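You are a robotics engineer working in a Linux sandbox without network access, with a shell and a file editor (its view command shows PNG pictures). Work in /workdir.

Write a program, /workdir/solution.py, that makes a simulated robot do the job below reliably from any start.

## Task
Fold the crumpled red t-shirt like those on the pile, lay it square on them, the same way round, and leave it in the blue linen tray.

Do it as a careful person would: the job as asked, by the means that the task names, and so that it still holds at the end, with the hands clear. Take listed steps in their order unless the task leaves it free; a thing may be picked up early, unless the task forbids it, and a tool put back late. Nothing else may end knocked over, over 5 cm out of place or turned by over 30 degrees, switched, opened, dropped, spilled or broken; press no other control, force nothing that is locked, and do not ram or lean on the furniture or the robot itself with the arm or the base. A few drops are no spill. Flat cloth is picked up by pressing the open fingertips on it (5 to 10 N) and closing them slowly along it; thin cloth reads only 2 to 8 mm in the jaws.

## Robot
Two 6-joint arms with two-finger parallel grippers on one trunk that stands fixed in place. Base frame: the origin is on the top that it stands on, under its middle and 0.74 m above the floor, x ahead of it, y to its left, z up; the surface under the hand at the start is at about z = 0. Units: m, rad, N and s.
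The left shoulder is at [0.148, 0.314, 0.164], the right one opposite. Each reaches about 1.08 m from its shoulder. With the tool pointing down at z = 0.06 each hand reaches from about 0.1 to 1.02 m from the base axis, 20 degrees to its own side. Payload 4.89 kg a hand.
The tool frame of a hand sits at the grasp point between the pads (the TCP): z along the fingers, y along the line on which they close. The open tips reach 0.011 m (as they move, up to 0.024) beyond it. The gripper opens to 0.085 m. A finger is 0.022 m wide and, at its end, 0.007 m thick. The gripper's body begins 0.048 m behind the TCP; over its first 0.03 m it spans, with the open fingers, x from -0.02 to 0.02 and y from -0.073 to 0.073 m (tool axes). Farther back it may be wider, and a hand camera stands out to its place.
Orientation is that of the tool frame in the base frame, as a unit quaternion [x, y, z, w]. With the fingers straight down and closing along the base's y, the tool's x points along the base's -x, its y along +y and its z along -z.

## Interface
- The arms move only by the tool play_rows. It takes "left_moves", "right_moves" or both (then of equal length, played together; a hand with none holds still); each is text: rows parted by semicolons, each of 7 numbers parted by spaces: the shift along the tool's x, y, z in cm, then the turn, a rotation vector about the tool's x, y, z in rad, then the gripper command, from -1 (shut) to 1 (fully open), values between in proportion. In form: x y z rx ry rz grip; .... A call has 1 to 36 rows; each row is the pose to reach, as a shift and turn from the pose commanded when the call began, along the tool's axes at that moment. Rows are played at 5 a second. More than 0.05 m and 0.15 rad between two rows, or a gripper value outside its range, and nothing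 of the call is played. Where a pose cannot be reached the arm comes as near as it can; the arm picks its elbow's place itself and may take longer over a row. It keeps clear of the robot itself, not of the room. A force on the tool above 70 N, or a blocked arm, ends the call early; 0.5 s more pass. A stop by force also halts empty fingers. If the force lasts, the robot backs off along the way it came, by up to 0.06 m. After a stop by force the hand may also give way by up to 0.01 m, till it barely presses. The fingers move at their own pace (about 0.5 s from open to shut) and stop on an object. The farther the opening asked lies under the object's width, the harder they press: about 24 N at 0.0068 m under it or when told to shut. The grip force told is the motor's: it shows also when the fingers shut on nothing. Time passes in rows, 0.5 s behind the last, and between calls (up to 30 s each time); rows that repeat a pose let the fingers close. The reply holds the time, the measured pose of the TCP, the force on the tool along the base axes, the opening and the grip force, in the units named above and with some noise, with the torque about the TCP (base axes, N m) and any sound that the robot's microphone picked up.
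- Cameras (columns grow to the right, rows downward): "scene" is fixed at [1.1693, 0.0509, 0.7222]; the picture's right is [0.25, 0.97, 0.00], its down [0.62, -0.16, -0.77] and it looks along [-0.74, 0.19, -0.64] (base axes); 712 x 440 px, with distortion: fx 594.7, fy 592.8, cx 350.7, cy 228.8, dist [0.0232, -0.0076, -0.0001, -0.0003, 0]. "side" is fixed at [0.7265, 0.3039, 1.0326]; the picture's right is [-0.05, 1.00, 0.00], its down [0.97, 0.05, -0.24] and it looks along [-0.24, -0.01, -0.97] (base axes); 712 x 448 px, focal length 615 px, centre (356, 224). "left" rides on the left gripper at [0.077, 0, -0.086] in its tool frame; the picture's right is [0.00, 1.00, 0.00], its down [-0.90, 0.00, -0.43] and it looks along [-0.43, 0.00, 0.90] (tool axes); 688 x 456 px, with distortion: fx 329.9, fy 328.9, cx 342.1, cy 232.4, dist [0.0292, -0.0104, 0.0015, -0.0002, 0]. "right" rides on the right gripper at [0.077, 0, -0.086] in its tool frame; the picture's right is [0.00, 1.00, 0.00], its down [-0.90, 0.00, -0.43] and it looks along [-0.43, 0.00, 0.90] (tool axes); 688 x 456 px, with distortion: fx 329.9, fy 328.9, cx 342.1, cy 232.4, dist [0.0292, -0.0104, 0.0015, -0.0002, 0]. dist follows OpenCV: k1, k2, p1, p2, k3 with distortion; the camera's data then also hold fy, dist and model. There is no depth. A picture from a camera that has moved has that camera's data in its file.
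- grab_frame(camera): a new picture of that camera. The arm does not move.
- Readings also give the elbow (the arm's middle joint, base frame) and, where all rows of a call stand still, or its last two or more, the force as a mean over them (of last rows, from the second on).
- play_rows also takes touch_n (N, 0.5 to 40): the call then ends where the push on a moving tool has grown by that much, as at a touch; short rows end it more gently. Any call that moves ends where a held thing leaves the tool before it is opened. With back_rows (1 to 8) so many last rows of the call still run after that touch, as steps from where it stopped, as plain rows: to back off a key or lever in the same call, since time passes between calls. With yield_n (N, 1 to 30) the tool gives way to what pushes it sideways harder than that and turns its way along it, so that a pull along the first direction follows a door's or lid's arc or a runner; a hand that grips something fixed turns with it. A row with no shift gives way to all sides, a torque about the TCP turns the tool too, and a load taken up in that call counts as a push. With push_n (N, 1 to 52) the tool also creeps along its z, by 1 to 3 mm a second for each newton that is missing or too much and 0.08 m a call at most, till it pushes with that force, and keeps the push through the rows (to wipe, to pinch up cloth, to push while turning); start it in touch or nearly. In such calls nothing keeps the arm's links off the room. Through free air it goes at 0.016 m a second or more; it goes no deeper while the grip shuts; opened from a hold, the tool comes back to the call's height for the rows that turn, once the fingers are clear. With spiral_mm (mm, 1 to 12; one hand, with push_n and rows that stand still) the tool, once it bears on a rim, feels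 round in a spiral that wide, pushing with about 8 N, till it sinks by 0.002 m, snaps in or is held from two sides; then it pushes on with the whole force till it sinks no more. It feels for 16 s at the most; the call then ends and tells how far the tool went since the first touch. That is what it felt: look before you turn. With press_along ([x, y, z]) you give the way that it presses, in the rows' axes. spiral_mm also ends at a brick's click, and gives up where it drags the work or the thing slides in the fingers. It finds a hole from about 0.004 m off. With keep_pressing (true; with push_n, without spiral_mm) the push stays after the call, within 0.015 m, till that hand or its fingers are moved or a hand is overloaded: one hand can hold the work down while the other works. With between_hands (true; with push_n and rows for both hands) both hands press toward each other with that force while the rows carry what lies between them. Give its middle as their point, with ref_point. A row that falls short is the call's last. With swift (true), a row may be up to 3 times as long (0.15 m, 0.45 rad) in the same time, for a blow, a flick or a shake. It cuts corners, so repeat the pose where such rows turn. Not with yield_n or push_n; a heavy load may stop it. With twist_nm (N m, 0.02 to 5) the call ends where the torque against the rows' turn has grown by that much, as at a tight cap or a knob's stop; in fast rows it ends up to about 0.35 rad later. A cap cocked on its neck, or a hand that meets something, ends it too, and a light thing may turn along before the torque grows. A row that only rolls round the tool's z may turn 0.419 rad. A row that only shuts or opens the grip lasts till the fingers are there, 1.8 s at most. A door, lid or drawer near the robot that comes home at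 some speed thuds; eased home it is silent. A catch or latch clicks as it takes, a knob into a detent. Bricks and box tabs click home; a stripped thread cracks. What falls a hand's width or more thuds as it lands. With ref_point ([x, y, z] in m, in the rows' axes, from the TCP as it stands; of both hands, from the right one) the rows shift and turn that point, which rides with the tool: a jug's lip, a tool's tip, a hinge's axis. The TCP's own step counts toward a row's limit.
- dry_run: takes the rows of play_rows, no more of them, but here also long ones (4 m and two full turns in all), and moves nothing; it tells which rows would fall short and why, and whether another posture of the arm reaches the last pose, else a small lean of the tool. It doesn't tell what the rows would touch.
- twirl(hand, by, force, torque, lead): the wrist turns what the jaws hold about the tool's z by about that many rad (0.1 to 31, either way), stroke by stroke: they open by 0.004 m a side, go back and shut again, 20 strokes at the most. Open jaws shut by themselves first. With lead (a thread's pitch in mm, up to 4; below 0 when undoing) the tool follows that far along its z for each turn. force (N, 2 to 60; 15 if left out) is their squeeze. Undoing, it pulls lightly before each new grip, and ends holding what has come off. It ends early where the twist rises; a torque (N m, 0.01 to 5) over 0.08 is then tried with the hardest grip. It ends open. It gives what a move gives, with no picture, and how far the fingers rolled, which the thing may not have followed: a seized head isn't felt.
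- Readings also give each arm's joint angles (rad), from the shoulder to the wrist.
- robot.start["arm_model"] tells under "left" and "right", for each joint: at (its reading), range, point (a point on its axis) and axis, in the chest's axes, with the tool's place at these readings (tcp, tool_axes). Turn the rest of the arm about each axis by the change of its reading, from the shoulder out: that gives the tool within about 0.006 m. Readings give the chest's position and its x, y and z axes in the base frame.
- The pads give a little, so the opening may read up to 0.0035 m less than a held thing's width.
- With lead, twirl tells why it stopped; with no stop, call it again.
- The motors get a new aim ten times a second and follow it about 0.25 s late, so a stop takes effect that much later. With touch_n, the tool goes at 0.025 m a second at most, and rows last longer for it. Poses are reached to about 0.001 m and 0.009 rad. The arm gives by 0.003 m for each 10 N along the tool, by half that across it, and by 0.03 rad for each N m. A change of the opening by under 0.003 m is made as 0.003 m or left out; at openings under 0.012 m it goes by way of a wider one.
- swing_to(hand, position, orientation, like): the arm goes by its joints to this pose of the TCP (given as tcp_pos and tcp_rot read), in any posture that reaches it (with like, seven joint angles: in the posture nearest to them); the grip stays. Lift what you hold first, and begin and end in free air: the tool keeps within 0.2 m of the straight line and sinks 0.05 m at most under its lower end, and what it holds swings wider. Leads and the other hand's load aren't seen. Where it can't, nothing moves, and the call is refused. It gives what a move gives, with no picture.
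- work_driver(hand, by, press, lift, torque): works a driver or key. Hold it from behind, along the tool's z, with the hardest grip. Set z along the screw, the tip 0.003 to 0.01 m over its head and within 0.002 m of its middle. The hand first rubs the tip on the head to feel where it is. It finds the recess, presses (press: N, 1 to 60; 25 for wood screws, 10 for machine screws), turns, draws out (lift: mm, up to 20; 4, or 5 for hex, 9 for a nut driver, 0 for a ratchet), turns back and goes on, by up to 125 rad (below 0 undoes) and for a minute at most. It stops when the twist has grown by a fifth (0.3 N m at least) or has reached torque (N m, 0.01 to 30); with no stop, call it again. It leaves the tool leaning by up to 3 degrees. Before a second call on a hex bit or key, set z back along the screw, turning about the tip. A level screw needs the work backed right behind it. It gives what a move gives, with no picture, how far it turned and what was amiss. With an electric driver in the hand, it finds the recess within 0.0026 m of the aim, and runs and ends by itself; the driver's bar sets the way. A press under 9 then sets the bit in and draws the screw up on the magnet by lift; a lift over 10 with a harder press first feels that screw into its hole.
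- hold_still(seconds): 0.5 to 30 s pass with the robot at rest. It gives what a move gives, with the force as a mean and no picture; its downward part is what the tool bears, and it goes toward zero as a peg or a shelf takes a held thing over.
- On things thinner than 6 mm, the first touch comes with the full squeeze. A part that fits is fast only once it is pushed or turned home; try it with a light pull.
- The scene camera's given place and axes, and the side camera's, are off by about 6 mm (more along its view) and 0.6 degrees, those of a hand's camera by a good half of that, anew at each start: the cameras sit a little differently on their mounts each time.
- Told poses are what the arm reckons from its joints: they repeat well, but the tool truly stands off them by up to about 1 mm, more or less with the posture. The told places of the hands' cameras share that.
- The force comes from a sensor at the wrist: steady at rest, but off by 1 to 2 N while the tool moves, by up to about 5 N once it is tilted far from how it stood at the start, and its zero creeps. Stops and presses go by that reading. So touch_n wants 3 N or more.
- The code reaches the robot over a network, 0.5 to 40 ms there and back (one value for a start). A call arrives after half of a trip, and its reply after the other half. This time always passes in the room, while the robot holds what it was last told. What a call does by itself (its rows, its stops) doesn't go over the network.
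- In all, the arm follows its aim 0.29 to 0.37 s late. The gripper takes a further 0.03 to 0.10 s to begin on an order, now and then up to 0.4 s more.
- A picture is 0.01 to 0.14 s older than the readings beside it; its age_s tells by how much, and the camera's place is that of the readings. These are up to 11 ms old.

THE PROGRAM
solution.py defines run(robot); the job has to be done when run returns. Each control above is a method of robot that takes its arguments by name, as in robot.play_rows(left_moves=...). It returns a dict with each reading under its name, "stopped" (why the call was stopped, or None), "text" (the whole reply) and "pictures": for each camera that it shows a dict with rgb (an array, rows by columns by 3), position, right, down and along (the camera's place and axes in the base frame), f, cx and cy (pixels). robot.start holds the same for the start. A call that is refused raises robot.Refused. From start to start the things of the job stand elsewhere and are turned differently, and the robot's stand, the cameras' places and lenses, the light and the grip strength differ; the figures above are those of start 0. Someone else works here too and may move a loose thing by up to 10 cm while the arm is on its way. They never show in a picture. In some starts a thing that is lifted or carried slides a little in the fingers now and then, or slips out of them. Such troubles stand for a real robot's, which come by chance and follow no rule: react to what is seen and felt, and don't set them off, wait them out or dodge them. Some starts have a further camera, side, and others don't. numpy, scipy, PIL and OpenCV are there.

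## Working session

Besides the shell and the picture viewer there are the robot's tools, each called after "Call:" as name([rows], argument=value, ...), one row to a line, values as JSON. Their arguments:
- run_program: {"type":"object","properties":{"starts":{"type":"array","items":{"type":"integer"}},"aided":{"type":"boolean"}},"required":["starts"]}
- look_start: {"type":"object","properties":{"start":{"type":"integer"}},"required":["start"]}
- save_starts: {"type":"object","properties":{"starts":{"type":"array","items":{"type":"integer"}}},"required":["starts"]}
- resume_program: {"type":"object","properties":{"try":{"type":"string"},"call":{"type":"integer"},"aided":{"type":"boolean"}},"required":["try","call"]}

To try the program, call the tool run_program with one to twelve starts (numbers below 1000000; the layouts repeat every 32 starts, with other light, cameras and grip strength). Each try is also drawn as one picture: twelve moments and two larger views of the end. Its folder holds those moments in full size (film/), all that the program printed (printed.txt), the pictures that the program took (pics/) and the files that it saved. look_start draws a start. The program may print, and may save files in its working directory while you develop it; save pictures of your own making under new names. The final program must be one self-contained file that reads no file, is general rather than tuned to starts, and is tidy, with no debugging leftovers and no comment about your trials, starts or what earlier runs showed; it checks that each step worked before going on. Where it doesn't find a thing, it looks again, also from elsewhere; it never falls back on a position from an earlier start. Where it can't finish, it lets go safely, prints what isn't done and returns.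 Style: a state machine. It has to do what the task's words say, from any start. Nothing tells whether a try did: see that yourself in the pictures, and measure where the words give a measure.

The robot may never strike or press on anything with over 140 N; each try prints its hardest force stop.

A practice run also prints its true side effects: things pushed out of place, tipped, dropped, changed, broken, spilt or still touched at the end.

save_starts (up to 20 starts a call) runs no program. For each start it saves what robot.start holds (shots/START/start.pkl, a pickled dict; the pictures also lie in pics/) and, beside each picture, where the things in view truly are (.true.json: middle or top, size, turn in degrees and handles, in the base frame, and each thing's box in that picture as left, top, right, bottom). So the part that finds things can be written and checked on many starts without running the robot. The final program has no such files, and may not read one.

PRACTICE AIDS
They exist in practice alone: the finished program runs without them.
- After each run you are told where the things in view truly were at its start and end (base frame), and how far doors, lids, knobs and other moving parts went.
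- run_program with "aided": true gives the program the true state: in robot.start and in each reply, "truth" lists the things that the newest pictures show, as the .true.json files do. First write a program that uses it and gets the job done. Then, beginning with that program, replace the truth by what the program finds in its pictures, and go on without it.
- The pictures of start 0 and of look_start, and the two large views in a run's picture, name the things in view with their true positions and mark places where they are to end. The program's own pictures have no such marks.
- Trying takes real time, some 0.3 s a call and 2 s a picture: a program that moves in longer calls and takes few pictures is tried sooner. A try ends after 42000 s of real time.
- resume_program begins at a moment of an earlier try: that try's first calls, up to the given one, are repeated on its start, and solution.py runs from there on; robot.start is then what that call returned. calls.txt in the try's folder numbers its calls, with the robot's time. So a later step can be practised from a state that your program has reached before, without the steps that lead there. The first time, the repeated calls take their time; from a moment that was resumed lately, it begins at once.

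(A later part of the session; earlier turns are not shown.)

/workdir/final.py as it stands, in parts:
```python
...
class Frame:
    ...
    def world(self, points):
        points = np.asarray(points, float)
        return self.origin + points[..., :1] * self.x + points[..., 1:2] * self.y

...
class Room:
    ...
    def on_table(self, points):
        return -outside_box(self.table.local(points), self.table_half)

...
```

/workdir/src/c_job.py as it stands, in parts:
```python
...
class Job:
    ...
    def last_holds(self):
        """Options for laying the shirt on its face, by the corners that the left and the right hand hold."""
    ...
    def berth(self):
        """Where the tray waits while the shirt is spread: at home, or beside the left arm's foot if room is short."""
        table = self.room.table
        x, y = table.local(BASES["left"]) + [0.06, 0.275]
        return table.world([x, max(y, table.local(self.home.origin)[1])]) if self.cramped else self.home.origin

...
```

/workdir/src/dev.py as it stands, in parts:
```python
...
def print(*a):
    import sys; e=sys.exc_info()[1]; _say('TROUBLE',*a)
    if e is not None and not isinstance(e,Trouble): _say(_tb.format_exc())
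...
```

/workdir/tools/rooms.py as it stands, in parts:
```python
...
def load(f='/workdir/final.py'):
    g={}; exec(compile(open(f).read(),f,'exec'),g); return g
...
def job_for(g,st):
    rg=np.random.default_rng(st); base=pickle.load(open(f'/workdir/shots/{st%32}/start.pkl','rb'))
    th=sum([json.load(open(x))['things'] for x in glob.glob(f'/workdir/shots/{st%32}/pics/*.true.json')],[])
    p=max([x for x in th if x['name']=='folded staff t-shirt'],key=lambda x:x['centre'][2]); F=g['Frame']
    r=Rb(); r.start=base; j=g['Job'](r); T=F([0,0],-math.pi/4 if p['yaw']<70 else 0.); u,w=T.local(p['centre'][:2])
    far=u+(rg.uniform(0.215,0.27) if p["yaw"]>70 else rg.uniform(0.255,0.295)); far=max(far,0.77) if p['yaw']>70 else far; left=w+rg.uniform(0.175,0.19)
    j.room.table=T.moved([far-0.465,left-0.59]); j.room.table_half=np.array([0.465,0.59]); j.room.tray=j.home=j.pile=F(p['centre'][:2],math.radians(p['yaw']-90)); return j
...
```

View /workdir/view/o.jpg

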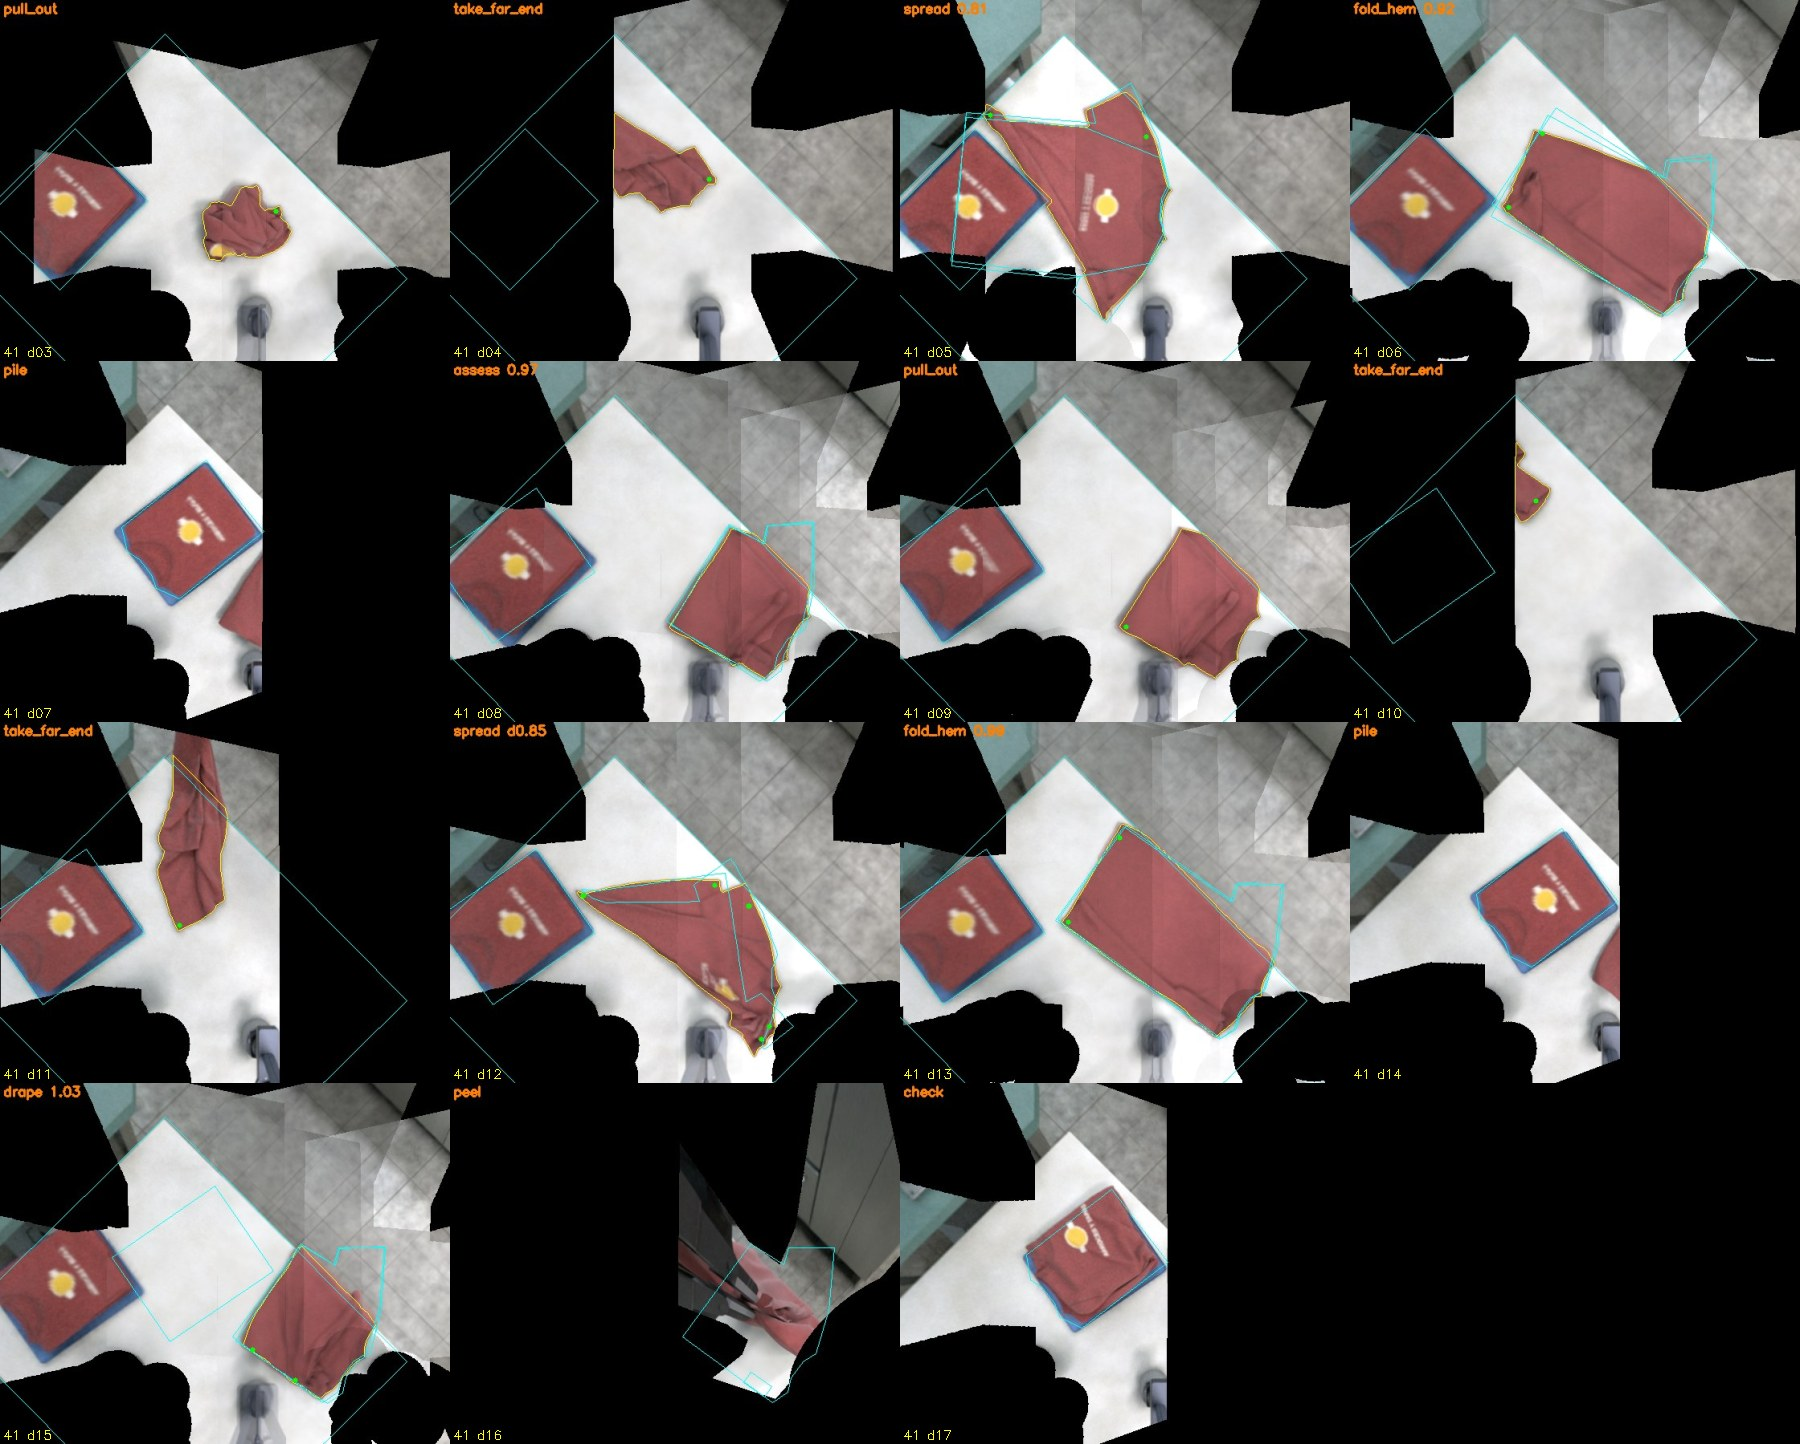

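```bash
cd /workdir; cat tools/rooms.py; cat > /tmp/fin.py <<'E'
import sys; sys.path.insert(0,'/workdir/tools'); from rooms import *; import numpy as np
g=load()
for st in (4,9,23,28,29):
    job=job_for(g,st); job.cramped=True; job.room.tray=g['Frame'](job.berth(),job.home.angle)
    print(st,'table',np.round(job.room.table.origin,3),np.round(job.room.table_half,3),'berth',np.round(job.berth(),3))
    for k,o in job.last_holds().items():
        print('  ',k,len(o),[(round(x.cost,1),np.round(x.frame.origin,2).tolist(),round(np.degrees(x.frame.angle))) for x in o[:3]])
    for span in (0.7,0.74,0.78):
        job.span=span; o=sorted([x for l in g['rough_layouts'](span) for x in g['placements'](l,job.room,job.diagonal_goal)],key=lambda x:x.cost)
        for x in o[:4]:
            e=g['placed_stages'](x.layout,x.frame)[-1][1]; print('     diag',span,round(x.cost,1),np.round(e['left'][:2],2),np.round(e['right'][:2],2),'far free',[round(float(job.room.on_table(x.frame.world([-0.455,y]))),3) for y in (-0.03,0.03)])
E
python3 /tmp/fin.py
```

```text
import pickle,json,glob,math,numpy as np,cv2,sys
def load(f='/workdir/final.py'):
    g={}; exec(compile(open(f).read(),f,'exec'),g); return g
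class Rb:
    class Refused(Exception): pass
def job_for(g,st):
    rg=np.random.default_rng(st); base=pickle.load(open(f'/workdir/shots/{st%32}/start.pkl','rb'))
    th=sum([json.load(open(x))['things'] for x in glob.glob(f'/workdir/shots/{st%32}/pics/*.true.json')],[])
    p=max([x for x in th if x['name']=='folded staff t-shirt'],key=lambda x:x['centre'][2]); F=g['Frame']
    r=Rb(); r.start=base; j=g['Job'](r); T=F([0,0],-math.pi/4 if p['yaw']<70 else 0.); u,w=T.local(p['centre'][:2])
    far=u+(rg.uniform(0.215,0.27) if p["yaw"]>70 else rg.uniform(0.255,0.295)); far=max(far,0.77) if p['yaw']>70 else far; left=w+rg.uniform(0.175,0.19)
    j.room.table=T.moved([far-0.465,left-0.59]); j.room.table_half=np.array([0.465,0.59]); j.room.tray=j.home=j.pile=F(p['centre'][:2],math.radians(p['yaw']-90)); return j
def px(p): p=np.asarray(p); return np.stack([(0.85-p[...,1])*220,(0.95-p[...,0])*220],-1).round().astype(np.int32)
def draw(g,j,tag=''):
    im=np.full((270,350,3),90,np.uint8); r=j.room
    cv2.fillPoly(im,[px(r.table.world(g['box'](r.table_half)))],(230,230,230)); cv2.fillPoly(im,[px(r.tray.world(g['box'](g['TRAY_HALF'])))],(200,120,60))
    for c,rad in(((0,0),.05),((.06,.42),.075),((.06,-.42),.075)): cv2.circle(im,tuple(map(int,px(c))),int(rad*220),(0,0,0),-1)
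    cv2.putText(im,tag,(3,14),0,0.45,(0,255,255),1); return im
def show(ims,cols=4):
    ims=ims+[ims[0]*0]*(-len(ims)%cols); cv2.imwrite('/workdir/view/o.jpg',np.vstack([np.hstack(ims[i:i+cols]) for i in range(0,len(ims),cols)]))
4 table [0.118 0.127] [0.465 0.59 ] berth [0.297 0.572]
   (('hem', 1), ('shoulder', 1)) 9 [(np.float64(46.6), [0.65, 0.31], -142), (np.float64(59.9), [0.63, 0.29], -142), (np.float64(103.1), [0.17, -0.03], 38)]
   (('shoulder', 1), ('hem', 1)) 7 [(np.float64(96.2), [0.17, -0.03], 38), (np.float64(99.8), [0.15, 0.01], 30), (np.float64(103.2), [0.17, -0.01], 38)]
   (('hem', -1), ('shoulder', -1)) 12 [(np.float64(25.4), [0.46, 0.24], -120), (np.float64(25.9), [0.46, 0.26], -120), (np.float64(27.5), [0.54, 0.24], -128)]
   (('shoulder', -1), ('hem', -1)) 7 [(np.float64(77.1), [0.64, 0.3], -135), (np.float64(85.4), [0.62, 0.34], -135), (np.float64(87.9), [0.64, 0.34], -135)]
     diag 0.7 23.5 [0.45 0.4 ] [ 0.02 -0.16] far free [-0.069, -0.077]
     diag 0.7 24.9 [0.45 0.42] [ 0.02 -0.14] far free [-0.055, -0.063]
     diag 0.7 26.7 [0.47 0.44] [ 0.04 -0.12] far free [-0.055, -0.063]
     diag 0.7 28.0 [0.49 0.44] [ 0.06 -0.12] far free [-0.069, -0.077]
     diag 0.74 22.9 [0.47 0.43] [ 0.02 -0.16] far free [-0.065, -0.073]
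     diag 0.74 25.3 [0.43 0.39] [-0.02 -0.2 ] far free [-0.065, -0.073]
     diag 0.74 26.2 [0.45 0.43] [-0.   -0.16] far free [-0.051, -0.059]
     diag 0.74 26.9 [0.5  0.39] [-0.02 -0.13] far free [-0.071, -0.071]
     diag 0.78 25.9 [0.46 0.42] [-0.01 -0.2 ] far free [-0.069, -0.077]
     diag 0.78 26.6 [0.46 0.44] [-0.01 -0.18] far free [-0.055, -0.062]
     diag 0.78 27.8 [0.48 0.37] [-0.08 -0.19] far free [-0.075, -0.075]
     diag 0.78 28.3 [0.44 0.42] [-0.03 -0.2 ] far free [-0.055, -0.062]
9 table [0.153 0.174] [0.465 0.59 ] berth [0.316 0.592]
   (('hem', 1), ('shoulder', 1)) 7 [(np.float64(40.7), [0.65, 0.31], -142), (np.float64(53.4), [0.63, 0.29], -142), (np.float64(59.5), [0.67, 0.33], -142)]
   (('shoulder', 1), ('hem', 1)) 1 [(np.float64(106.1), [0.27, -0.03], 38)]
   (('hem', -1), ('shoulder', -1)) 12 [(np.float64(25.0), [0.46, 0.26], -120), (np.float64(27.7), [0.44, 0.24], -120), (np.float64(28.0), [0.48, 0.22], -128)]
   (('shoulder', -1), ('hem', -1)) 6 [(np.float64(75.0), [0.64, 0.3], -135), (np.float64(79.0), [0.64, 0.34], -135), (np.float64(85.4), [0.64, 0.33], -142)]
     diag 0.7 20.0 [0.62 0.51] [0.01 0.16] far free [0.015, 0.031]
     diag 0.7 21.5 [0.64 0.49] [0.03 0.14] far free [-0.013, 0.002]
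     diag 0.7 23.8 [0.57 0.53] [0.01 0.1 ] far free [0.013, 0.021]
     diag 0.7 24.8 [0.64 0.51] [0.03 0.16] far free [0.001, 0.017]
     diag 0.74 23.3 [0.47 0.43] [ 0.02 -0.16] far free [-0.075, -0.082]
     diag 0.74 25.0 [0.51 0.47] [ 0.06 -0.12] far free [-0.075, -0.082]
     diag 0.74 26.5 [0.47 0.45] [ 0.02 -0.14] far free [-0.06, -0.068]
     diag 0.74 27.3 [0.47 0.41] [ 0.02 -0.18] far free [-0.089, -0.097]
     diag 0.78 24.5 [0.5  0.46] [ 0.03 -0.16] far free [-0.078, -0.086]
     diag 0.78 26.7 [0.46 0.44] [-0.01 -0.18] far free [-0.064, -0.072]
     diag 0.78 27.1 [0.52 0.48] [ 0.05 -0.14] far free [-0.078, -0.086]
     diag 0.78 28.8 [0.44 0.42] [-0.03 -0.2 ] far free [-0.064, -0.072]
23 table [0.116 0.141] [0.465 0.59 ] berth [0.297 0.572]
   (('hem', 1), ('shoulder', 1)) 2 [(np.float64(40.6), [0.65, 0.29], -142), (np.float64(56.7), [0.63, 0.31], -142)]
   (('shoulder', 1), ('hem', 1)) 0 []
   (('hem', -1), ('shoulder', -1)) 12 [(np.float64(28.7), [0.44, 0.24], -120), (np.float64(29.9), [0.46, 0.24], -120), (np.float64(32.3), [0.52, 0.22], -128)]
   (('shoulder', -1), ('hem', -1)) 6 [(np.float64(68.1), [0.62, 0.34], -135), (np.float64(79.0), [0.64, 0.29], -142), (np.float64(81.2), [0.64, 0.31], -142)]
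     diag 0.7 25.7 [0.43 0.4 ] [-0.   -0.16] far free [-0.066, -0.074]
     diag 0.7 26.4 [0.41 0.38] [-0.02 -0.18] far free [-0.066, -0.074]
     diag 0.7 28.2 [0.39 0.36] [-0.04 -0.2 ] far free [-0.066, -0.074]
     diag 0.7 29.7 [0.49 0.44] [ 0.06 -0.12] far free [-0.08, -0.088]
     diag 0.74 24.4 [0.47 0.43] [ 0.02 -0.16] far free [-0.077, -0.085]
     diag 0.74 26.7 [0.45 0.43] [-0.   -0.16] far free [-0.063, -0.07]
     diag 0.74 28.0 [0.47 0.45] [ 0.02 -0.14] far free [-0.063, -0.07]
     diag 0.74 29.2 [0.49 0.43] [ 0.04 -0.16] far free [-0.091, -0.099]
     diag 0.78 27.7 [0.46 0.44] [-0.01 -0.18] far free [-0.066, -0.074]
     diag 0.78 28.6 [0.44 0.42] [-0.03 -0.2 ] far free [-0.066, -0.074]
     diag 0.78 30.7 [0.52 0.43] [-0.04 -0.13] far free [-0.072, -0.072]
     diag 0.78 30.9 [0.44 0.4 ] [-0.03 -0.22] far free [-0.08, -0.088]
28 table [0.154 0.174] [0.465 0.59 ] berth [0.31  0.586]
   (('hem', 1), ('shoulder', 1)) 12 [(np.float64(42.8), [0.65, 0.29], -142), (np.float64(57.1), [0.65, 0.33], -142), (np.float64(57.5), [0.63, 0.29], -142)]
   (('shoulder', 1), ('hem', 1)) 10 [(np.float64(86.2), [0.21, 0.01], 38), (np.float64(89.9), [0.23, 0.01], 38), (np.float64(93.0), [0.19, 0.05], 30)]
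   (('hem', -1), ('shoulder', -1)) 12 [(np.float64(24.4), [0.46, 0.26], -120), (np.float64(27.3), [0.44, 0.24], -120), (np.float64(27.7), [0.48, 0.22], -128)]
   (('shoulder', -1), ('hem', -1)) 3 [(np.float64(78.0), [0.62, 0.34], -135), (np.float64(83.7), [0.64, 0.34], -135), (np.float64(88.8), [0.64, 0.29], -142)]
     diag 0.7 20.5 [0.62 0.51] [0.01 0.16] far free [0.016, 0.031]
     diag 0.7 21.5 [0.6  0.51] [-0.01  0.16] far free [0.03, 0.046]
     diag 0.7 24.0 [0.59 0.53] [0.03 0.1 ] far free [-0.001, 0.007]
     diag 0.7 24.6 [0.6  0.49] [-0.01  0.14] far free [0.016, 0.031]
     diag 0.74 23.2 [0.47 0.43] [ 0.02 -0.16] far free [-0.074, -0.082]
     diag 0.74 24.7 [0.51 0.47] [ 0.06 -0.12] far free [-0.074, -0.082]
     diag 0.74 26.3 [0.51 0.45] [ 0.06 -0.14] far free [-0.088, -0.096]
     diag 0.74 27.1 [0.47 0.41] [ 0.02 -0.18] far free [-0.088, -0.096]
     diag 0.78 24.2 [0.5  0.46] [ 0.03 -0.16] far free [-0.077, -0.085]
     diag 0.78 26.0 [0.5  0.48] [ 0.03 -0.14] far free [-0.063, -0.071]
     diag 0.78 26.7 [0.46 0.42] [-0.01 -0.2 ] far free [-0.077, -0.085]
     diag 0.78 28.7 [0.52 0.46] [ 0.05 -0.16] far free [-0.092, -0.099]
29 table [0.093 0.15 ] [0.465 0.59 ] berth [0.297 0.572]
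   (('hem', 1), ('shoulder', 1)) 1 [(np.float64(53.5), [0.63, 0.31], -142)]
   (('shoulder', 1), ('hem', 1)) 0 []
   (('hem', -1), ('shoulder', -1)) 10 [(np.float64(37.9), [0.44, 0.26], -120), (np.float64(38.3), [0.48, 0.22], -128), (np.float64(48.2), [0.5, 0.2], -128)]
   (('shoulder', -1), ('hem', -1)) 3 [(np.float64(71.2), [0.64, 0.33], -142), (np.float64(79.4), [0.64, 0.31], -142), (np.float64(86.9), [0.64, 0.34], -135)]
     diag 0.7 32.5 [0.43 0.4 ] [-0.   -0.16] far free [-0.089, -0.097]
     diag 0.7 33.4 [0.43 0.38] [-0.   -0.18] far free [-0.103, -0.111]
     diag 0.7 34.1 [0.47 0.42] [ 0.04 -0.14] far free [-0.103, -0.111]
     diag 0.7 34.8 [0.46 0.33] [-0.04 -0.17] far free [-0.124, -0.124]
     diag 0.74 31.9 [0.43 0.41] [-0.02 -0.18] far free [-0.086, -0.093]
     diag 0.74 32.6 [0.47 0.41] [ 0.02 -0.18] far free [-0.114, -0.122]
     diag 0.74 32.8 [0.47 0.43] [ 0.02 -0.16] far free [-0.1, -0.107]
     diag 0.74 32.9 [0.54 0.37] [ 0.02 -0.15] far free [-0.148, -0.148]
     diag 0.78 32.1 [0.52 0.41] [-0.04 -0.15] far free [-0.109, -0.109]
     diag 0.78 32.3 [0.52 0.39] [-0.04 -0.17] far free [-0.123, -0.123]
     diag 0.78 32.8 [0.54 0.41] [-0.02 -0.15] far free [-0.123, -0.123]
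     diag 0.78 33.1 [0.54 0.37] [-0.02 -0.19] far free [-0.152, -0.152]
```

```bash
cd /workdir; sed -n 1,481p src/a_arms.py
```

```text
"""Fold the crumpled red t-shirt and lay it square on the pile in the linen tray.

The shirt is spread by holding it at two corners and drawing it over the table until it lies flat
on its face. One side is folded in and the hem is brought up to the shoulders. Lifted by the folded
side, it is then let down on the pile in a zigzag that tucks the other side under. Every state
begins with a look, and whatever goes wrong leads back to spreading.
"""
import copy
import itertools
import math
import time
from collections import namedtuple
from contextlib import suppress
from functools import partial

import cv2
import numpy as np
from scipy.optimize import minimize
from scipy.signal import detrend
from scipy.spatial.transform import Rotation

PI = math.pi


class Trouble(Exception):
    """A step did not do what it should."""


class Unseen(Trouble):
    """A thing is not in the pictures."""


class NoWay(Trouble):
    """The arms cannot make a move."""


# ---------------------------------------------------------------- plane geometry

def unit(angle):
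    return np.stack([np.cos(angle), np.sin(angle)], -1)


def bearing(vector):
    return np.arctan2(vector[..., 1], vector[..., 0])


def length(vector):
    return np.linalg.norm(vector, axis=-1)


def wrap(angle, middle=0.0):
    return (angle - middle + PI) % (2 * PI) - PI + middle


class Frame:
    """A place and heading on the table, or an array of them."""

    def __init__(self, origin, angle):
        self.origin, self.angle = np.asarray(origin, float), angle
        self.x, self.y = unit(angle), unit(angle + PI / 2)

    def world(self, points):
        points = np.asarray(points, float)
        return self.origin + points[..., :1] * self.x + points[..., 1:2] * self.y

    def local(self, points):
        offset = np.asarray(points, float)[..., :2] - self.origin
        return np.stack([(offset * self.x).sum(-1), (offset * self.y).sum(-1)], -1)

    def moved(self, shift):
        return Frame(self.world(shift), self.angle)


def headed(frame, other):
    """A frame, or the same turned half way round, whichever heads more nearly like another."""
    return Frame(frame.origin, wrap(2 * frame.angle, 2 * other.angle) / 2)


def outside_box(points, half):
    """Signed distance from a box that is centred on the origin."""
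    excess = np.abs(points) - half
    return length(np.maximum(excess, 0)) + np.minimum(excess.max(-1), 0)


# ---------------------------------------------------------------- the things of the job

TRAY_HALF = np.array([0.195, 0.16])
TRAY_RIM = 0.009
PILE_HALF = np.array([0.186, 0.143])
PILE_TOP = 0.043
COUNTER_TOP, CLUTTER_TOP = 0.125, 0.4


def off_robot(points):
    """How far points on the table are from the feet of the robot's mast and arms."""
    return np.min([length(points) - 0.05] + [length(points - base[:2]) - 0.08 for base in BASES.values()], 0)


class Room:
    """What the arms have to keep clear of. The tray's x points away from the collars."""

    def __init__(self, cameras):
        self.cameras = np.array(cameras).reshape(-1, 3)
        self.table = self.table_half = self.tray = None
        self.slack = 0.0

    def for_pushing(self):
        """The same room for a hand that has to touch the tray and come close to the counter."""
        room = copy.copy(self)
        room.tray, room.slack = None, 0.035
        return room

    def on_table(self, points):
        return -outside_box(self.table.local(points), self.table_half)

    def off_tray(self, points):
        return outside_box(self.tray.local(points), TRAY_HALF)

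    def off_counter(self, points):
        """How far points are from the table's left edge, where a counter adjoins."""
        return self.table_half[1] - self.table.local(points)[..., 1]

    def free(self, points):
        """How far points lie inside the bare part of the table."""
        return np.min([self.on_table(points), self.off_tray(points), off_robot(points)], 0)

    def clearance(self, centres, radii):
        x, y, z = np.moveaxis(centres, -1, 0)
        gaps = [z, np.hypot(x + 0.1 * z, y) - 0.045]
        gaps += [length(centres - camera) - 0.07 for camera in self.cameras]
        if self.tray is not None:
            gaps.append(np.hypot(np.maximum(self.off_tray(centres) + 0.012, 0), np.maximum(z - PILE_TOP, 0)))
        if self.table is not None:
            beside = self.off_counter(centres)
            gaps += [np.maximum(beside + self.slack, z - COUNTER_TOP), np.maximum(beside + 0.08, z - CLUTTER_TOP)]
        return np.min(gaps, 0) - radii


# ---------------------------------------------------------------- the arms

HANDS = ("left", "right")
OTHER = {"left": "right", "right": "left"}
BASES = {"left": np.array([0.06, 0.42, 0.164]), "right": np.array([0.06, -0.42, 0.164])}
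UP = np.array([0.0, 0.0, 1.0])
DOWN = Rotation.from_quat([0, 1, 0, 0])
FINGERTIP = 0.022
OPEN, WIDE, AJAR, NARROW, SHUT = 1.0, 0.4, 0.0, -0.45, -1.0

# A pose is the fingertips' place, the hand's heading, its lean along and across that, and the grip.
YAW, PITCH, ROLL, GRIP = 3, 4, 5, 6
ANY_LEAN = np.array([lean for lean in itertools.product(np.arange(-4, 5) * 0.3, repeat=2)
                     if math.hypot(*lean) < 1.3])
BOTH_TIPS_DOWN = np.array([(pitch, 0.0) for pitch in np.arange(-5, 6) * 0.2])

# An aim that rests has its lowest fingertip at the point's height, however the hand leans; a square one is not twisted.
Aim = namedtuple("Aim", "point yaw grip leans rests square", defaults=[ANY_LEAN, False, False])
Step = namedtuple("Step", "speed aims pause", defaults=[0.0])
Leg = namedtuple("Leg", "poses seconds")

GRIPPER = np.array([[0, 0, -0.07], [0, 0.045, -0.05], [0, -0.045, -0.05], [0.077, 0, -0.09],
                    [0, 0.02, -0.005], [0, -0.02, -0.005]])
RADII = np.repeat([0.075, 0.06, 0.065, 0.048, 0.046, 0.035, 0.028, 0.016], [2, 6, 2, 10, 6, 1, 3, 2])
MOVING = slice(5, -2)


def attitude(poses):
    zero = np.zeros(len(poses))
    turn = Rotation.from_rotvec(np.c_[zero, zero, poses[:, YAW]])
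    return turn * Rotation.from_rotvec(np.c_[poses[:, ROLL], -poses[:, PITCH], zero]) * DOWN


def fingertips(poses):
    """The two outer corners at the end of each finger, for each pose."""
    half = 0.007 + 0.02125 * (poses[:, GRIP] + 1)
    ahead = np.interp(poses[:, GRIP], [-1, 0, 0.4, 0.65, 1], [0.024, 0.022, 0.0186, 0.0158, 0.011]) - FINGERTIP
    corners = np.stack([np.c_[x + 0 * half, y * half, ahead] for y in (1, -1) for x in (0.011, -0.011)], 1)
    return poses[:, None, :3] + corners @ attitude(poses).as_matrix().transpose(0, 2, 1)


def raised(pose, rises):
    return pose + np.outer(rises, np.eye(7)[2])


def aimed(aim):
    """The poses that serve an aim, one for each of its leans."""
    count = len(aim.leans)
    poses = np.c_[np.tile([*aim.point, aim.yaw], (count, 1)), aim.leans, np.full(count, aim.grip)]
    if aim.rests:
        poses[:, 2] += aim.point[2] - fingertips(poses)[..., 2].min(1)
    return poses


def arm_shape(hand, poses):
    """Centres of the spheres that cover the arm, and its leeway at each of its limits (1 is ample)."""
    axes = attitude(poses).as_matrix()
    along, base, inward = axes[:, :, 2], BASES[hand], 1 if hand == "right" else -1
    tcp = poses[:, :3] - FINGERTIP * along - base
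    wrist = tcp - 0.242 * along
    radius = np.maximum(length(wrist[:, :2]), 0.134)
    azimuth = bearing(wrist) - inward * np.arcsin(0.1333 / radius)
    ahead = np.c_[unit(azimuth), 0 * azimuth]
    normal = np.cross(UP, ahead)
    link = np.cross(along, normal)
    spread = length(link)
    link /= spread[:, None] + 1e-9
    offset = inward * normal
    forearm = wrist - 0.0997 * link - 0.1333 * offset
    span = length(forearm)
    bend = np.arccos(np.clip((span ** 2 - 0.425 ** 2 - 0.3922 ** 2) / (2 * 0.425 * 0.3922), -1, 1))
    lift = (np.arctan2((forearm * ahead).sum(1), forearm[:, 2])
            - np.arctan2(0.3922 * np.sin(bend), 0.425 + 0.3922 * np.cos(bend)))
    elbow = 0.425 * (np.sin(lift)[:, None] * ahead + np.cos(lift)[:, None] * UP)
    roll = wrap(np.arctan2((axes[:, :, 1] * link).sum(1), -(axes[:, :, 0] * link).sum(1)), azimuth - poses[:, YAW])
    links = [(0 * offset - 0.1 * UP, 0 * offset, 2), (0.138 * offset, elbow + 0.138 * offset, 6),
             (elbow + 0.07 * offset, elbow, 2), (0.85 * elbow + 0.15 * forearm, forearm, 7),
             (forearm + 0.045 * offset, forearm + 0.133 * offset, 3), (wrist - 0.05 * link, wrist, 2),
             (wrist + 0.04 * along, wrist + 0.15 * along, 4)]
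    centres = [np.linspace(start, end, count, axis=1) for start, end, count in links]
    centres.append(tcp[:, None] + GRIPPER @ axes.transpose(0, 2, 1))
    centres = np.concatenate(centres, 1)
    itself = length(centres[:, -10:, None] - centres[:, None, :6]) - RADII[-10:, None] - RADII[:6]
    leeway = [(0.808 - span) / 0.04, (span - 0.17) / 0.08, (radius - 0.235) / 0.04, (spread - 0.3) / 0.2,
              (2.9 - np.abs(roll)) / 0.4, (itself.min((1, 2)) - 0.03) / 0.04]
    return centres + base, np.stack(leeway, 1)


def arm_gaps(left, right):
    """The least gap between every one of some shapes of the left arm and of the right one."""
    a, b = (shapes.reshape(-1, 3).astype(np.float32) for shapes in (left, right))
    distance = np.sqrt(np.maximum((a * a).sum(1)[:, None] + (b * b).sum(1) - 2 * a @ b.T, 0))
    distance = distance.reshape(len(left), len(RADII), len(right), len(RADII))
    return ((distance - RADII.astype(np.float32)).min(3) - RADII[:, None]).min(1)


def passable(rows, gap=0.005):
    """Whether the arms reach, and keep a gap between them, at each of some pairs of poses."""
    shapes, leeways = zip(*(arm_shape(hand, rows[:, k]) for k, hand in enumerate(HANDS)))
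    return np.diag(arm_gaps(*shapes)).min() > gap and min(leeway[:, 0].min() for leeway in leeways) > -0.15


def strain(leeway):
    return np.where(leeway < 0, np.inf, 2 * np.clip(1 - leeway, 0, 1) ** 2)


def cheapest(costs, changes):
    """Dynamic programming over a chain of choices; changes holds one matrix for each axis of a cost."""
    totals = [costs[0]]
    for cost, change in zip(costs[1:], changes):
        total = totals[-1]
        for matrix in change:
            total = (total[..., None] + matrix.reshape(len(matrix), *[1] * (total.ndim - 1), -1)).min(0)
        totals.append(total + cost)
    picks = [np.unravel_index(totals[-1].argmin(), totals[-1].shape)]
    for total, change in zip(totals[-2::-1], changes[::-1]):
        total = total + sum(np.ix_(*[matrix[:, k] for matrix, k in zip(change, picks[-1])]))
        picks.append(np.unravel_index(total.argmin(), total.shape))
    return totals[-1].min(), picks[::-1]


class Course:
    """The leans open to one hand along a chain of aims."""

    def __init__(self, hand, aims, room, extra):
        poses = [aimed(aim) for aim in aims]
        stacked = np.vstack(poses)
        shapes, leeway = arm_shape(hand, stacked)
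        gap = room.clearance(shapes[:, MOVING], RADII[MOVING]).min(1)
        cost = strain(leeway).sum(1) + 0.3 * strain(gap / 0.015) + 0.5 * length(stacked[:, PITCH:GRIP]) ** 2
        cost[0] = extra
        cuts = np.cumsum([len(p) for p in poses])[:-1]
        keep = [np.isfinite(c) for c in np.split(cost, cuts)]
        self.cost = np.inf
        if all(k.any() for k in keep):
            self.poses, self.shapes, self.costs = ([part[k] for part, k in zip(np.split(whole, cuts), keep)]
                                                   for whole in (stacked, shapes, cost))
            self.changes = [0.25 * length(a[:, None, PITCH:GRIP] - b[:, PITCH:GRIP]) ** 2
                            / (length(a[0, :3] - b[0, :3]) + 0.003) for a, b in zip(self.poses, self.poses[1:])]
            self.cost = cheapest(self.costs, [[c] for c in self.changes])[0]


class Arms:
    """Plans and plays moves of both hands."""

    def __init__(self, robot, room):
        self.robot, self.room = robot, room
        self.pose, self.holding = {}, set()
        self.read(robot.start)

    def read(self, reply):
        self.reply = reply
        for hand in HANDS:
            turn = Rotation.from_quat(reply[hand + "_tcp_rot"])
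            point = np.array(reply[hand + "_tcp_pos"]) + turn.apply(FINGERTIP * UP)
            _, _, z, w = (turn * DOWN.inv()).as_quat()
            last = self.pose.get(hand, [0, 0, 0, bearing(point - BASES[hand]), 0, 0, OPEN])
            yaw = wrap(2 * math.atan2(z, w), last[YAW])
            roll, pitch, _ = (Rotation.from_rotvec(-yaw * UP) * turn * DOWN.inv()).as_rotvec()
            self.pose[hand] = np.array([*point, yaw, -pitch, roll, last[GRIP]])

    def point(self, hand):
        return self.pose[hand][:3].copy()

    def gap(self, hand):
        return self.reply[hand + "_finger_gap"]

    def lowest(self, hand):
        return fingertips(self.pose[hand][None])[0, :, 2].min()

    def backward(self, hand, distance):
        return attitude(self.pose[hand][None]).apply(-distance * UP)[0]

    def here(self, hand, shift=(0, 0, 0), grip=None):
        pose = self.pose[hand]
        return Aim(pose[:3] + shift, pose[YAW], pose[GRIP] if grip is None else grip, pose[None, PITCH:GRIP])

    def plan(self, *legs, twists=(0.0,), period=PI, loose=(), room=None):
        """Chooses the leans for legs of steps and returns the cost and the legs to follow.

        A hand that holds nothing, or is named as loose, may have one of the twists and any number of
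        periods added to its yaws. The others keep the twist that they have toward their first aim.
        """
        steps = [step for leg in legs for step in leg]
        ends = {}
        for hand in HANDS:
            pose = self.pose[hand]
            ends[hand] = [Aim(pose[:3], pose[YAW], pose[GRIP], pose[None, PITCH:GRIP])]
            for step in steps:
                ends[hand].append(step.aims.get(hand, ends[hand][-1]))
        counts = [max(math.ceil(max(length(np.subtract(aims[k + 1].point, aims[k].point)) / 0.14,
                                    3 if k == 0 else abs(aims[k + 1].yaw - aims[k].yaw) / 0.6, 1))
                      for aims in ends.values()) for k in range(len(steps))]
        bound = self.holding - set(loose)
        options = [self.courses(hand, ends[hand], counts, twists, period, hand in bound, room or self.room)
                   for hand in HANDS]
        best = (np.inf,)
        for left, right in sorted(itertools.product(*options), key=lambda pair: pair[0].cost + pair[1].cost)[:12]:
            if left.cost + right.cost > best[0] - 1:
                break
            costs = [a[:, None] + b + 2 * strain((arm_gaps(p, q) - 0.01) / 0.05) if k else a[:, None] + b
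                     for k, (a, b, p, q) in enumerate(zip(left.costs, right.costs, left.shapes, right.shapes))]
            cost, picks = cheapest(costs, list(zip(left.changes, right.changes)))
            nodes = np.array([[p[i], q[j]] for p, q, (i, j) in zip(left.poses, right.poses, picks)])
            if cost < best[0] and passable((nodes[1:] + nodes[:-1]) / 2):
                best = cost, nodes
        if len(best) == 1:
            raise NoWay("the arms cannot make the move")
        return best[0], self.timed(best[1], legs, counts)

    @staticmethod
    def courses(hand, ends, counts, twists, period, bound, room):
        moved = [aim is not ends[0] for aim in ends]
        if not any(moved):
            turns = [(0.0, 0.0, 0.0)]
        else:
            first = ends[moved.index(True)]
            if bound:
                turns = [(ends[0].yaw - first.yaw, 0.0, 0.0)]
            else:
                middle = bearing(np.asarray(first.point) - BASES[hand])
                turns = [(turn, twist, 2 * abs(twist) + 0.3 * abs(first.yaw + twist + turn - ends[0].yaw))
                         for twist in twists for turn in np.arange(-4, 5) * period
                         if abs(first.yaw + twist + turn - middle) < 3.2]
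        found = []
        for turn, twist, extra in turns:
            turned = [aim._replace(yaw=aim.yaw + turn + twist * (not aim.square),
                                   leans=aim.leans * (-1) ** round(turn / PI)) if flag else aim
                      for aim, flag in zip(ends, moved)]
            chain = turned[:1]
            for a, b, count in zip(turned, turned[1:], counts):
                far = length(np.subtract(a.point, b.point)) > 0.06 or abs(a.yaw - b.yaw) > 0.3
                for share in np.arange(1, count) / count:
                    point, yaw = (np.multiply(p, 1 - share) + np.multiply(q, share) for p, q in zip(a[:2], b[:2]))
                    chain.append(Aim(point, yaw, b.grip, np.vstack([ANY_LEAN] * int(far) + [a.leans[:1], b.leans])))
                chain.append(b)
            found.append(Course(hand, chain, room, extra))
        return [course for course in found if course.cost < np.inf]

    @staticmethod
    def timed(nodes, legs, counts):
        done, counts, result = 0, iter(counts), []
        for leg in legs:
            poses, seconds = [nodes[done]], [0.0]
            for step in leg:
                for _ in range(next(counts)):
                    done += 1
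                    change = nodes[done] - poses[-1]
                    turn = length(change[:, YAW:GRIP]).max()
                    seconds.append(max(length(change[:, :3]).max() / step.speed, turn / 1.4, 0.01))
                    poses.append(nodes[done])
                if step.pause:
                    poses.append(poses[-1])
                    seconds.append(step.pause)
            result.append(Leg(np.array(poses), np.cumsum(seconds)))
        return result

    def follow(self, leg, **options):
        count = math.ceil(leg.seconds[-1] / 0.2)
        times = np.arange(1, count + 1) / count * leg.seconds[-1]
        nodes = np.array([[self.pose[hand] for hand in HANDS], *leg.poses[1:]]).reshape(len(leg.poses), -1)
        rows = np.array([np.interp(times, leg.seconds, column) for column in nodes.T]).T.reshape(count, 2, -1)
        shapes = [arm_shape(hand, rows[:, k])[0] for k, hand in enumerate(HANDS)]
        if np.diag(arm_gaps(*shapes)).min() < -0.005:
            raise NoWay("the arms would meet")
        for first in range(0, count, 36):
            stopped = self.play({hand: rows[first:first + 36, k] for k, hand in enumerate(HANDS)}, **options)
            if stopped:
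                return stopped
        if max(length(self.point(hand) - rows[-1, k, :3]) for k, hand in enumerate(HANDS)) > 0.02:
            raise Trouble("an arm fell short")
        return None

    def go(self, *steps, **options):
        self.follow(self.plan(steps, **options)[1][0])

    def play(self, rows, **options):
        """Plays rows of poses for some hands; returns why a touch ended them, if one did."""
        for hand, poses in rows.items():
            poses = np.vstack([self.pose[hand], poses])
            turns = attitude(poses)
            tcp = poses[:, :3] - turns.apply(FINGERTIP * UP)
            back = turns[0].inv()
            table = np.c_[100 * back.apply(tcp - tcp[0]), (back * turns).as_rotvec(), poses[:, GRIP].clip(-1, 1)]
            options[hand + "_moves"] = "; ".join(" ".join(f"{v:.4f}" for v in row) for row in table[1:])
            if length(np.diff(tcp, axis=0)).max() > 0.049 or (turns[:-1].inv() * turns[1:]).magnitude().max() > 0.145:
                options["swift"] = True
        try:
            reply = self.robot.play_rows(**options)
        except self.robot.Refused as refusal:
            raise NoWay(f"a move was refused: {refusal}") from refusal
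        for hand, poses in rows.items():
            self.pose[hand] = poses[-1]
        self.read(reply)
        lost = {hand for hand in self.holding if self.gap(hand) < 0.0012}
        self.holding -= lost
        if lost:
            raise Trouble("the cloth slipped out of the " + " and the ".join(sorted(lost)) + " hand")
        if reply["stopped"] and ("touch_n" not in options or "limit" in reply["stopped"]):
            raise Trouble(reply["stopped"])
        return reply["stopped"]

    def still(self, hand, grips, rises=0.0):
        """Rows that work a hand's fingers and at most draw it back a little."""
        poses = np.tile(self.pose[hand], (len(grips), 1))
        poses[:, GRIP] = grips
        poses[:, :3] += np.outer(rises, self.backward(hand, 1))
        return poses

    def closing(self, hand, inward, press):
        """Rows that shut a resting hand while its lowest fingertip goes on pressing, and then lift it a little.

        If the way into the cloth is given, the inner finger keeps its place and the outer one sweeps up to it.
        """
        grips = np.r_[np.linspace(self.pose[hand][GRIP], -0.6, 4 + int(self.pose[hand][GRIP] > 0.2) * 2), SHUT, SHUT]
        poses = self.still(hand, grips)
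        tips = fingertips(poses)
        if inward is not None:
            inner = tips[:, (tips[0, :, :2] @ inward).argmax()]
            poses[:, :2] += inner[0, :2] - inner[:, :2]
            poses[1:-1, GRIP] = grips[:-2]
        lowest = tips[..., 2].min(1)
        poses[:, 2] += lowest[0] - lowest + np.clip(0.0003 * (self.reply[hand + "_force"][2] - press), -0.002, 0.01)
        return np.vstack([poses, raised(poses[-1], [0.006, 0.014])])

    def pinch(self, hands, inward=None, press=7):
        """Closes fingers that rest on the cloth; those that catch nothing try again, feeling for the pressure."""
        self.play({hand: self.closing(hand, inward, press) for hand in hands})
        for again in (True, False):
            self.holding |= {hand for hand in hands if self.gap(hand) > 0.0014}
            hands = [hand for hand in hands if hand not in self.holding]
            if not hands:
                return
            if again:
                self.play({hand: self.still(hand, [AJAR] * 4, [0, 0, -0.008, -0.013]) for hand in hands})
                self.play({hand: self.still(hand, [AJAR] * 3 + [SHUT]) for hand in hands}, push_n=7)
        raise Trouble("a pinch caught no cloth")

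    def release(self, hands=HANDS):
        """Opens the fingers, and draws those that are low clear."""
        self.holding -= set(hands)
        rises = np.array([0, 0.004, 0.03, 0.07, 0.11])
        self.play({hand: self.still(hand, [AJAR] * 5, rises * (self.point(hand)[2] < 0.2)) for hand in hands})
```

```bash
cd /workdir; for r in 014_start34 014_start37 015_start38 016_start51 013_start8; do ls runs/$r/d* | sed 's/.*\///' | tr '\n' ' '; echo; done; R=runs/017_start36; python3 - <<'E'
import cv2,numpy as np
R='runs/017_start36/'
ims=[cv2.resize(cv2.imread(R+f)[130:430,110:440],None,fx=2,fy=2,interpolation=cv2.INTER_CUBIC) for f in('d06_pull_out.jpg','d09_pull_out.jpg','d11_pull_out.jpg','d13_end.jpg')]
cv2.imwrite('view/o.jpg',np.vstack([np.hstack(ims[:2]),np.hstack(ims[2:])]))
E
```

```text
d01_pile.jpg d02_table.jpg d03_pull_out.jpg d04_take_far_end.jpg d05_take_far_end.jpg d06_spread.jpg d07_spread.jpg d08_fold_side.jpg d09_fold_hem.jpg d10_pile.jpg d11_drape.jpg d12_peel.jpg d13_check.jpg 
d01_pile.jpg d02_table.jpg d03_pull_out.jpg d04_take_far_end.jpg d05_pull_out.jpg d06_pull_out.jpg d07_take_far_end.jpg d08_spread.jpg d09_spread.jpg d10_fold_side.jpg d11_fold_hem.jpg d12_pile.jpg d13_drape.jpg d14_pile.jpg d15_drape.jpg d16_peel.jpg d17_check.jpg 
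d01_pile.jpg d02_table.jpg d03_pull_out.jpg d04_take_far_end.jpg d05_spread.jpg d06_spread.jpg d07_fold_side.jpg d08_fold_hem.jpg d09_pile.jpg d10_drape.jpg d11_pile.jpg d12_drape.jpg d13_peel.jpg d14_check.jpg 
d01_pile.jpg d02_table.jpg d03_pull_out.jpg d04_take_far_end.jpg d05_spread.jpg d06_spread.jpg d07_pull_out.jpg d08_take_far_end.jpg d09_take_far_end.jpg d10_spread.jpg 
d01_pile.jpg d02_table.jpg d03_pull_out.jpg d04_take_far_end.jpg d05_spread.jpg d06_spread.jpg d07_fold_side.jpg d08_fold_hem.jpg d09_pile.jpg d10_drape.jpg d11_peel.jpg d12_check.jpg d13_end.jpg 
```

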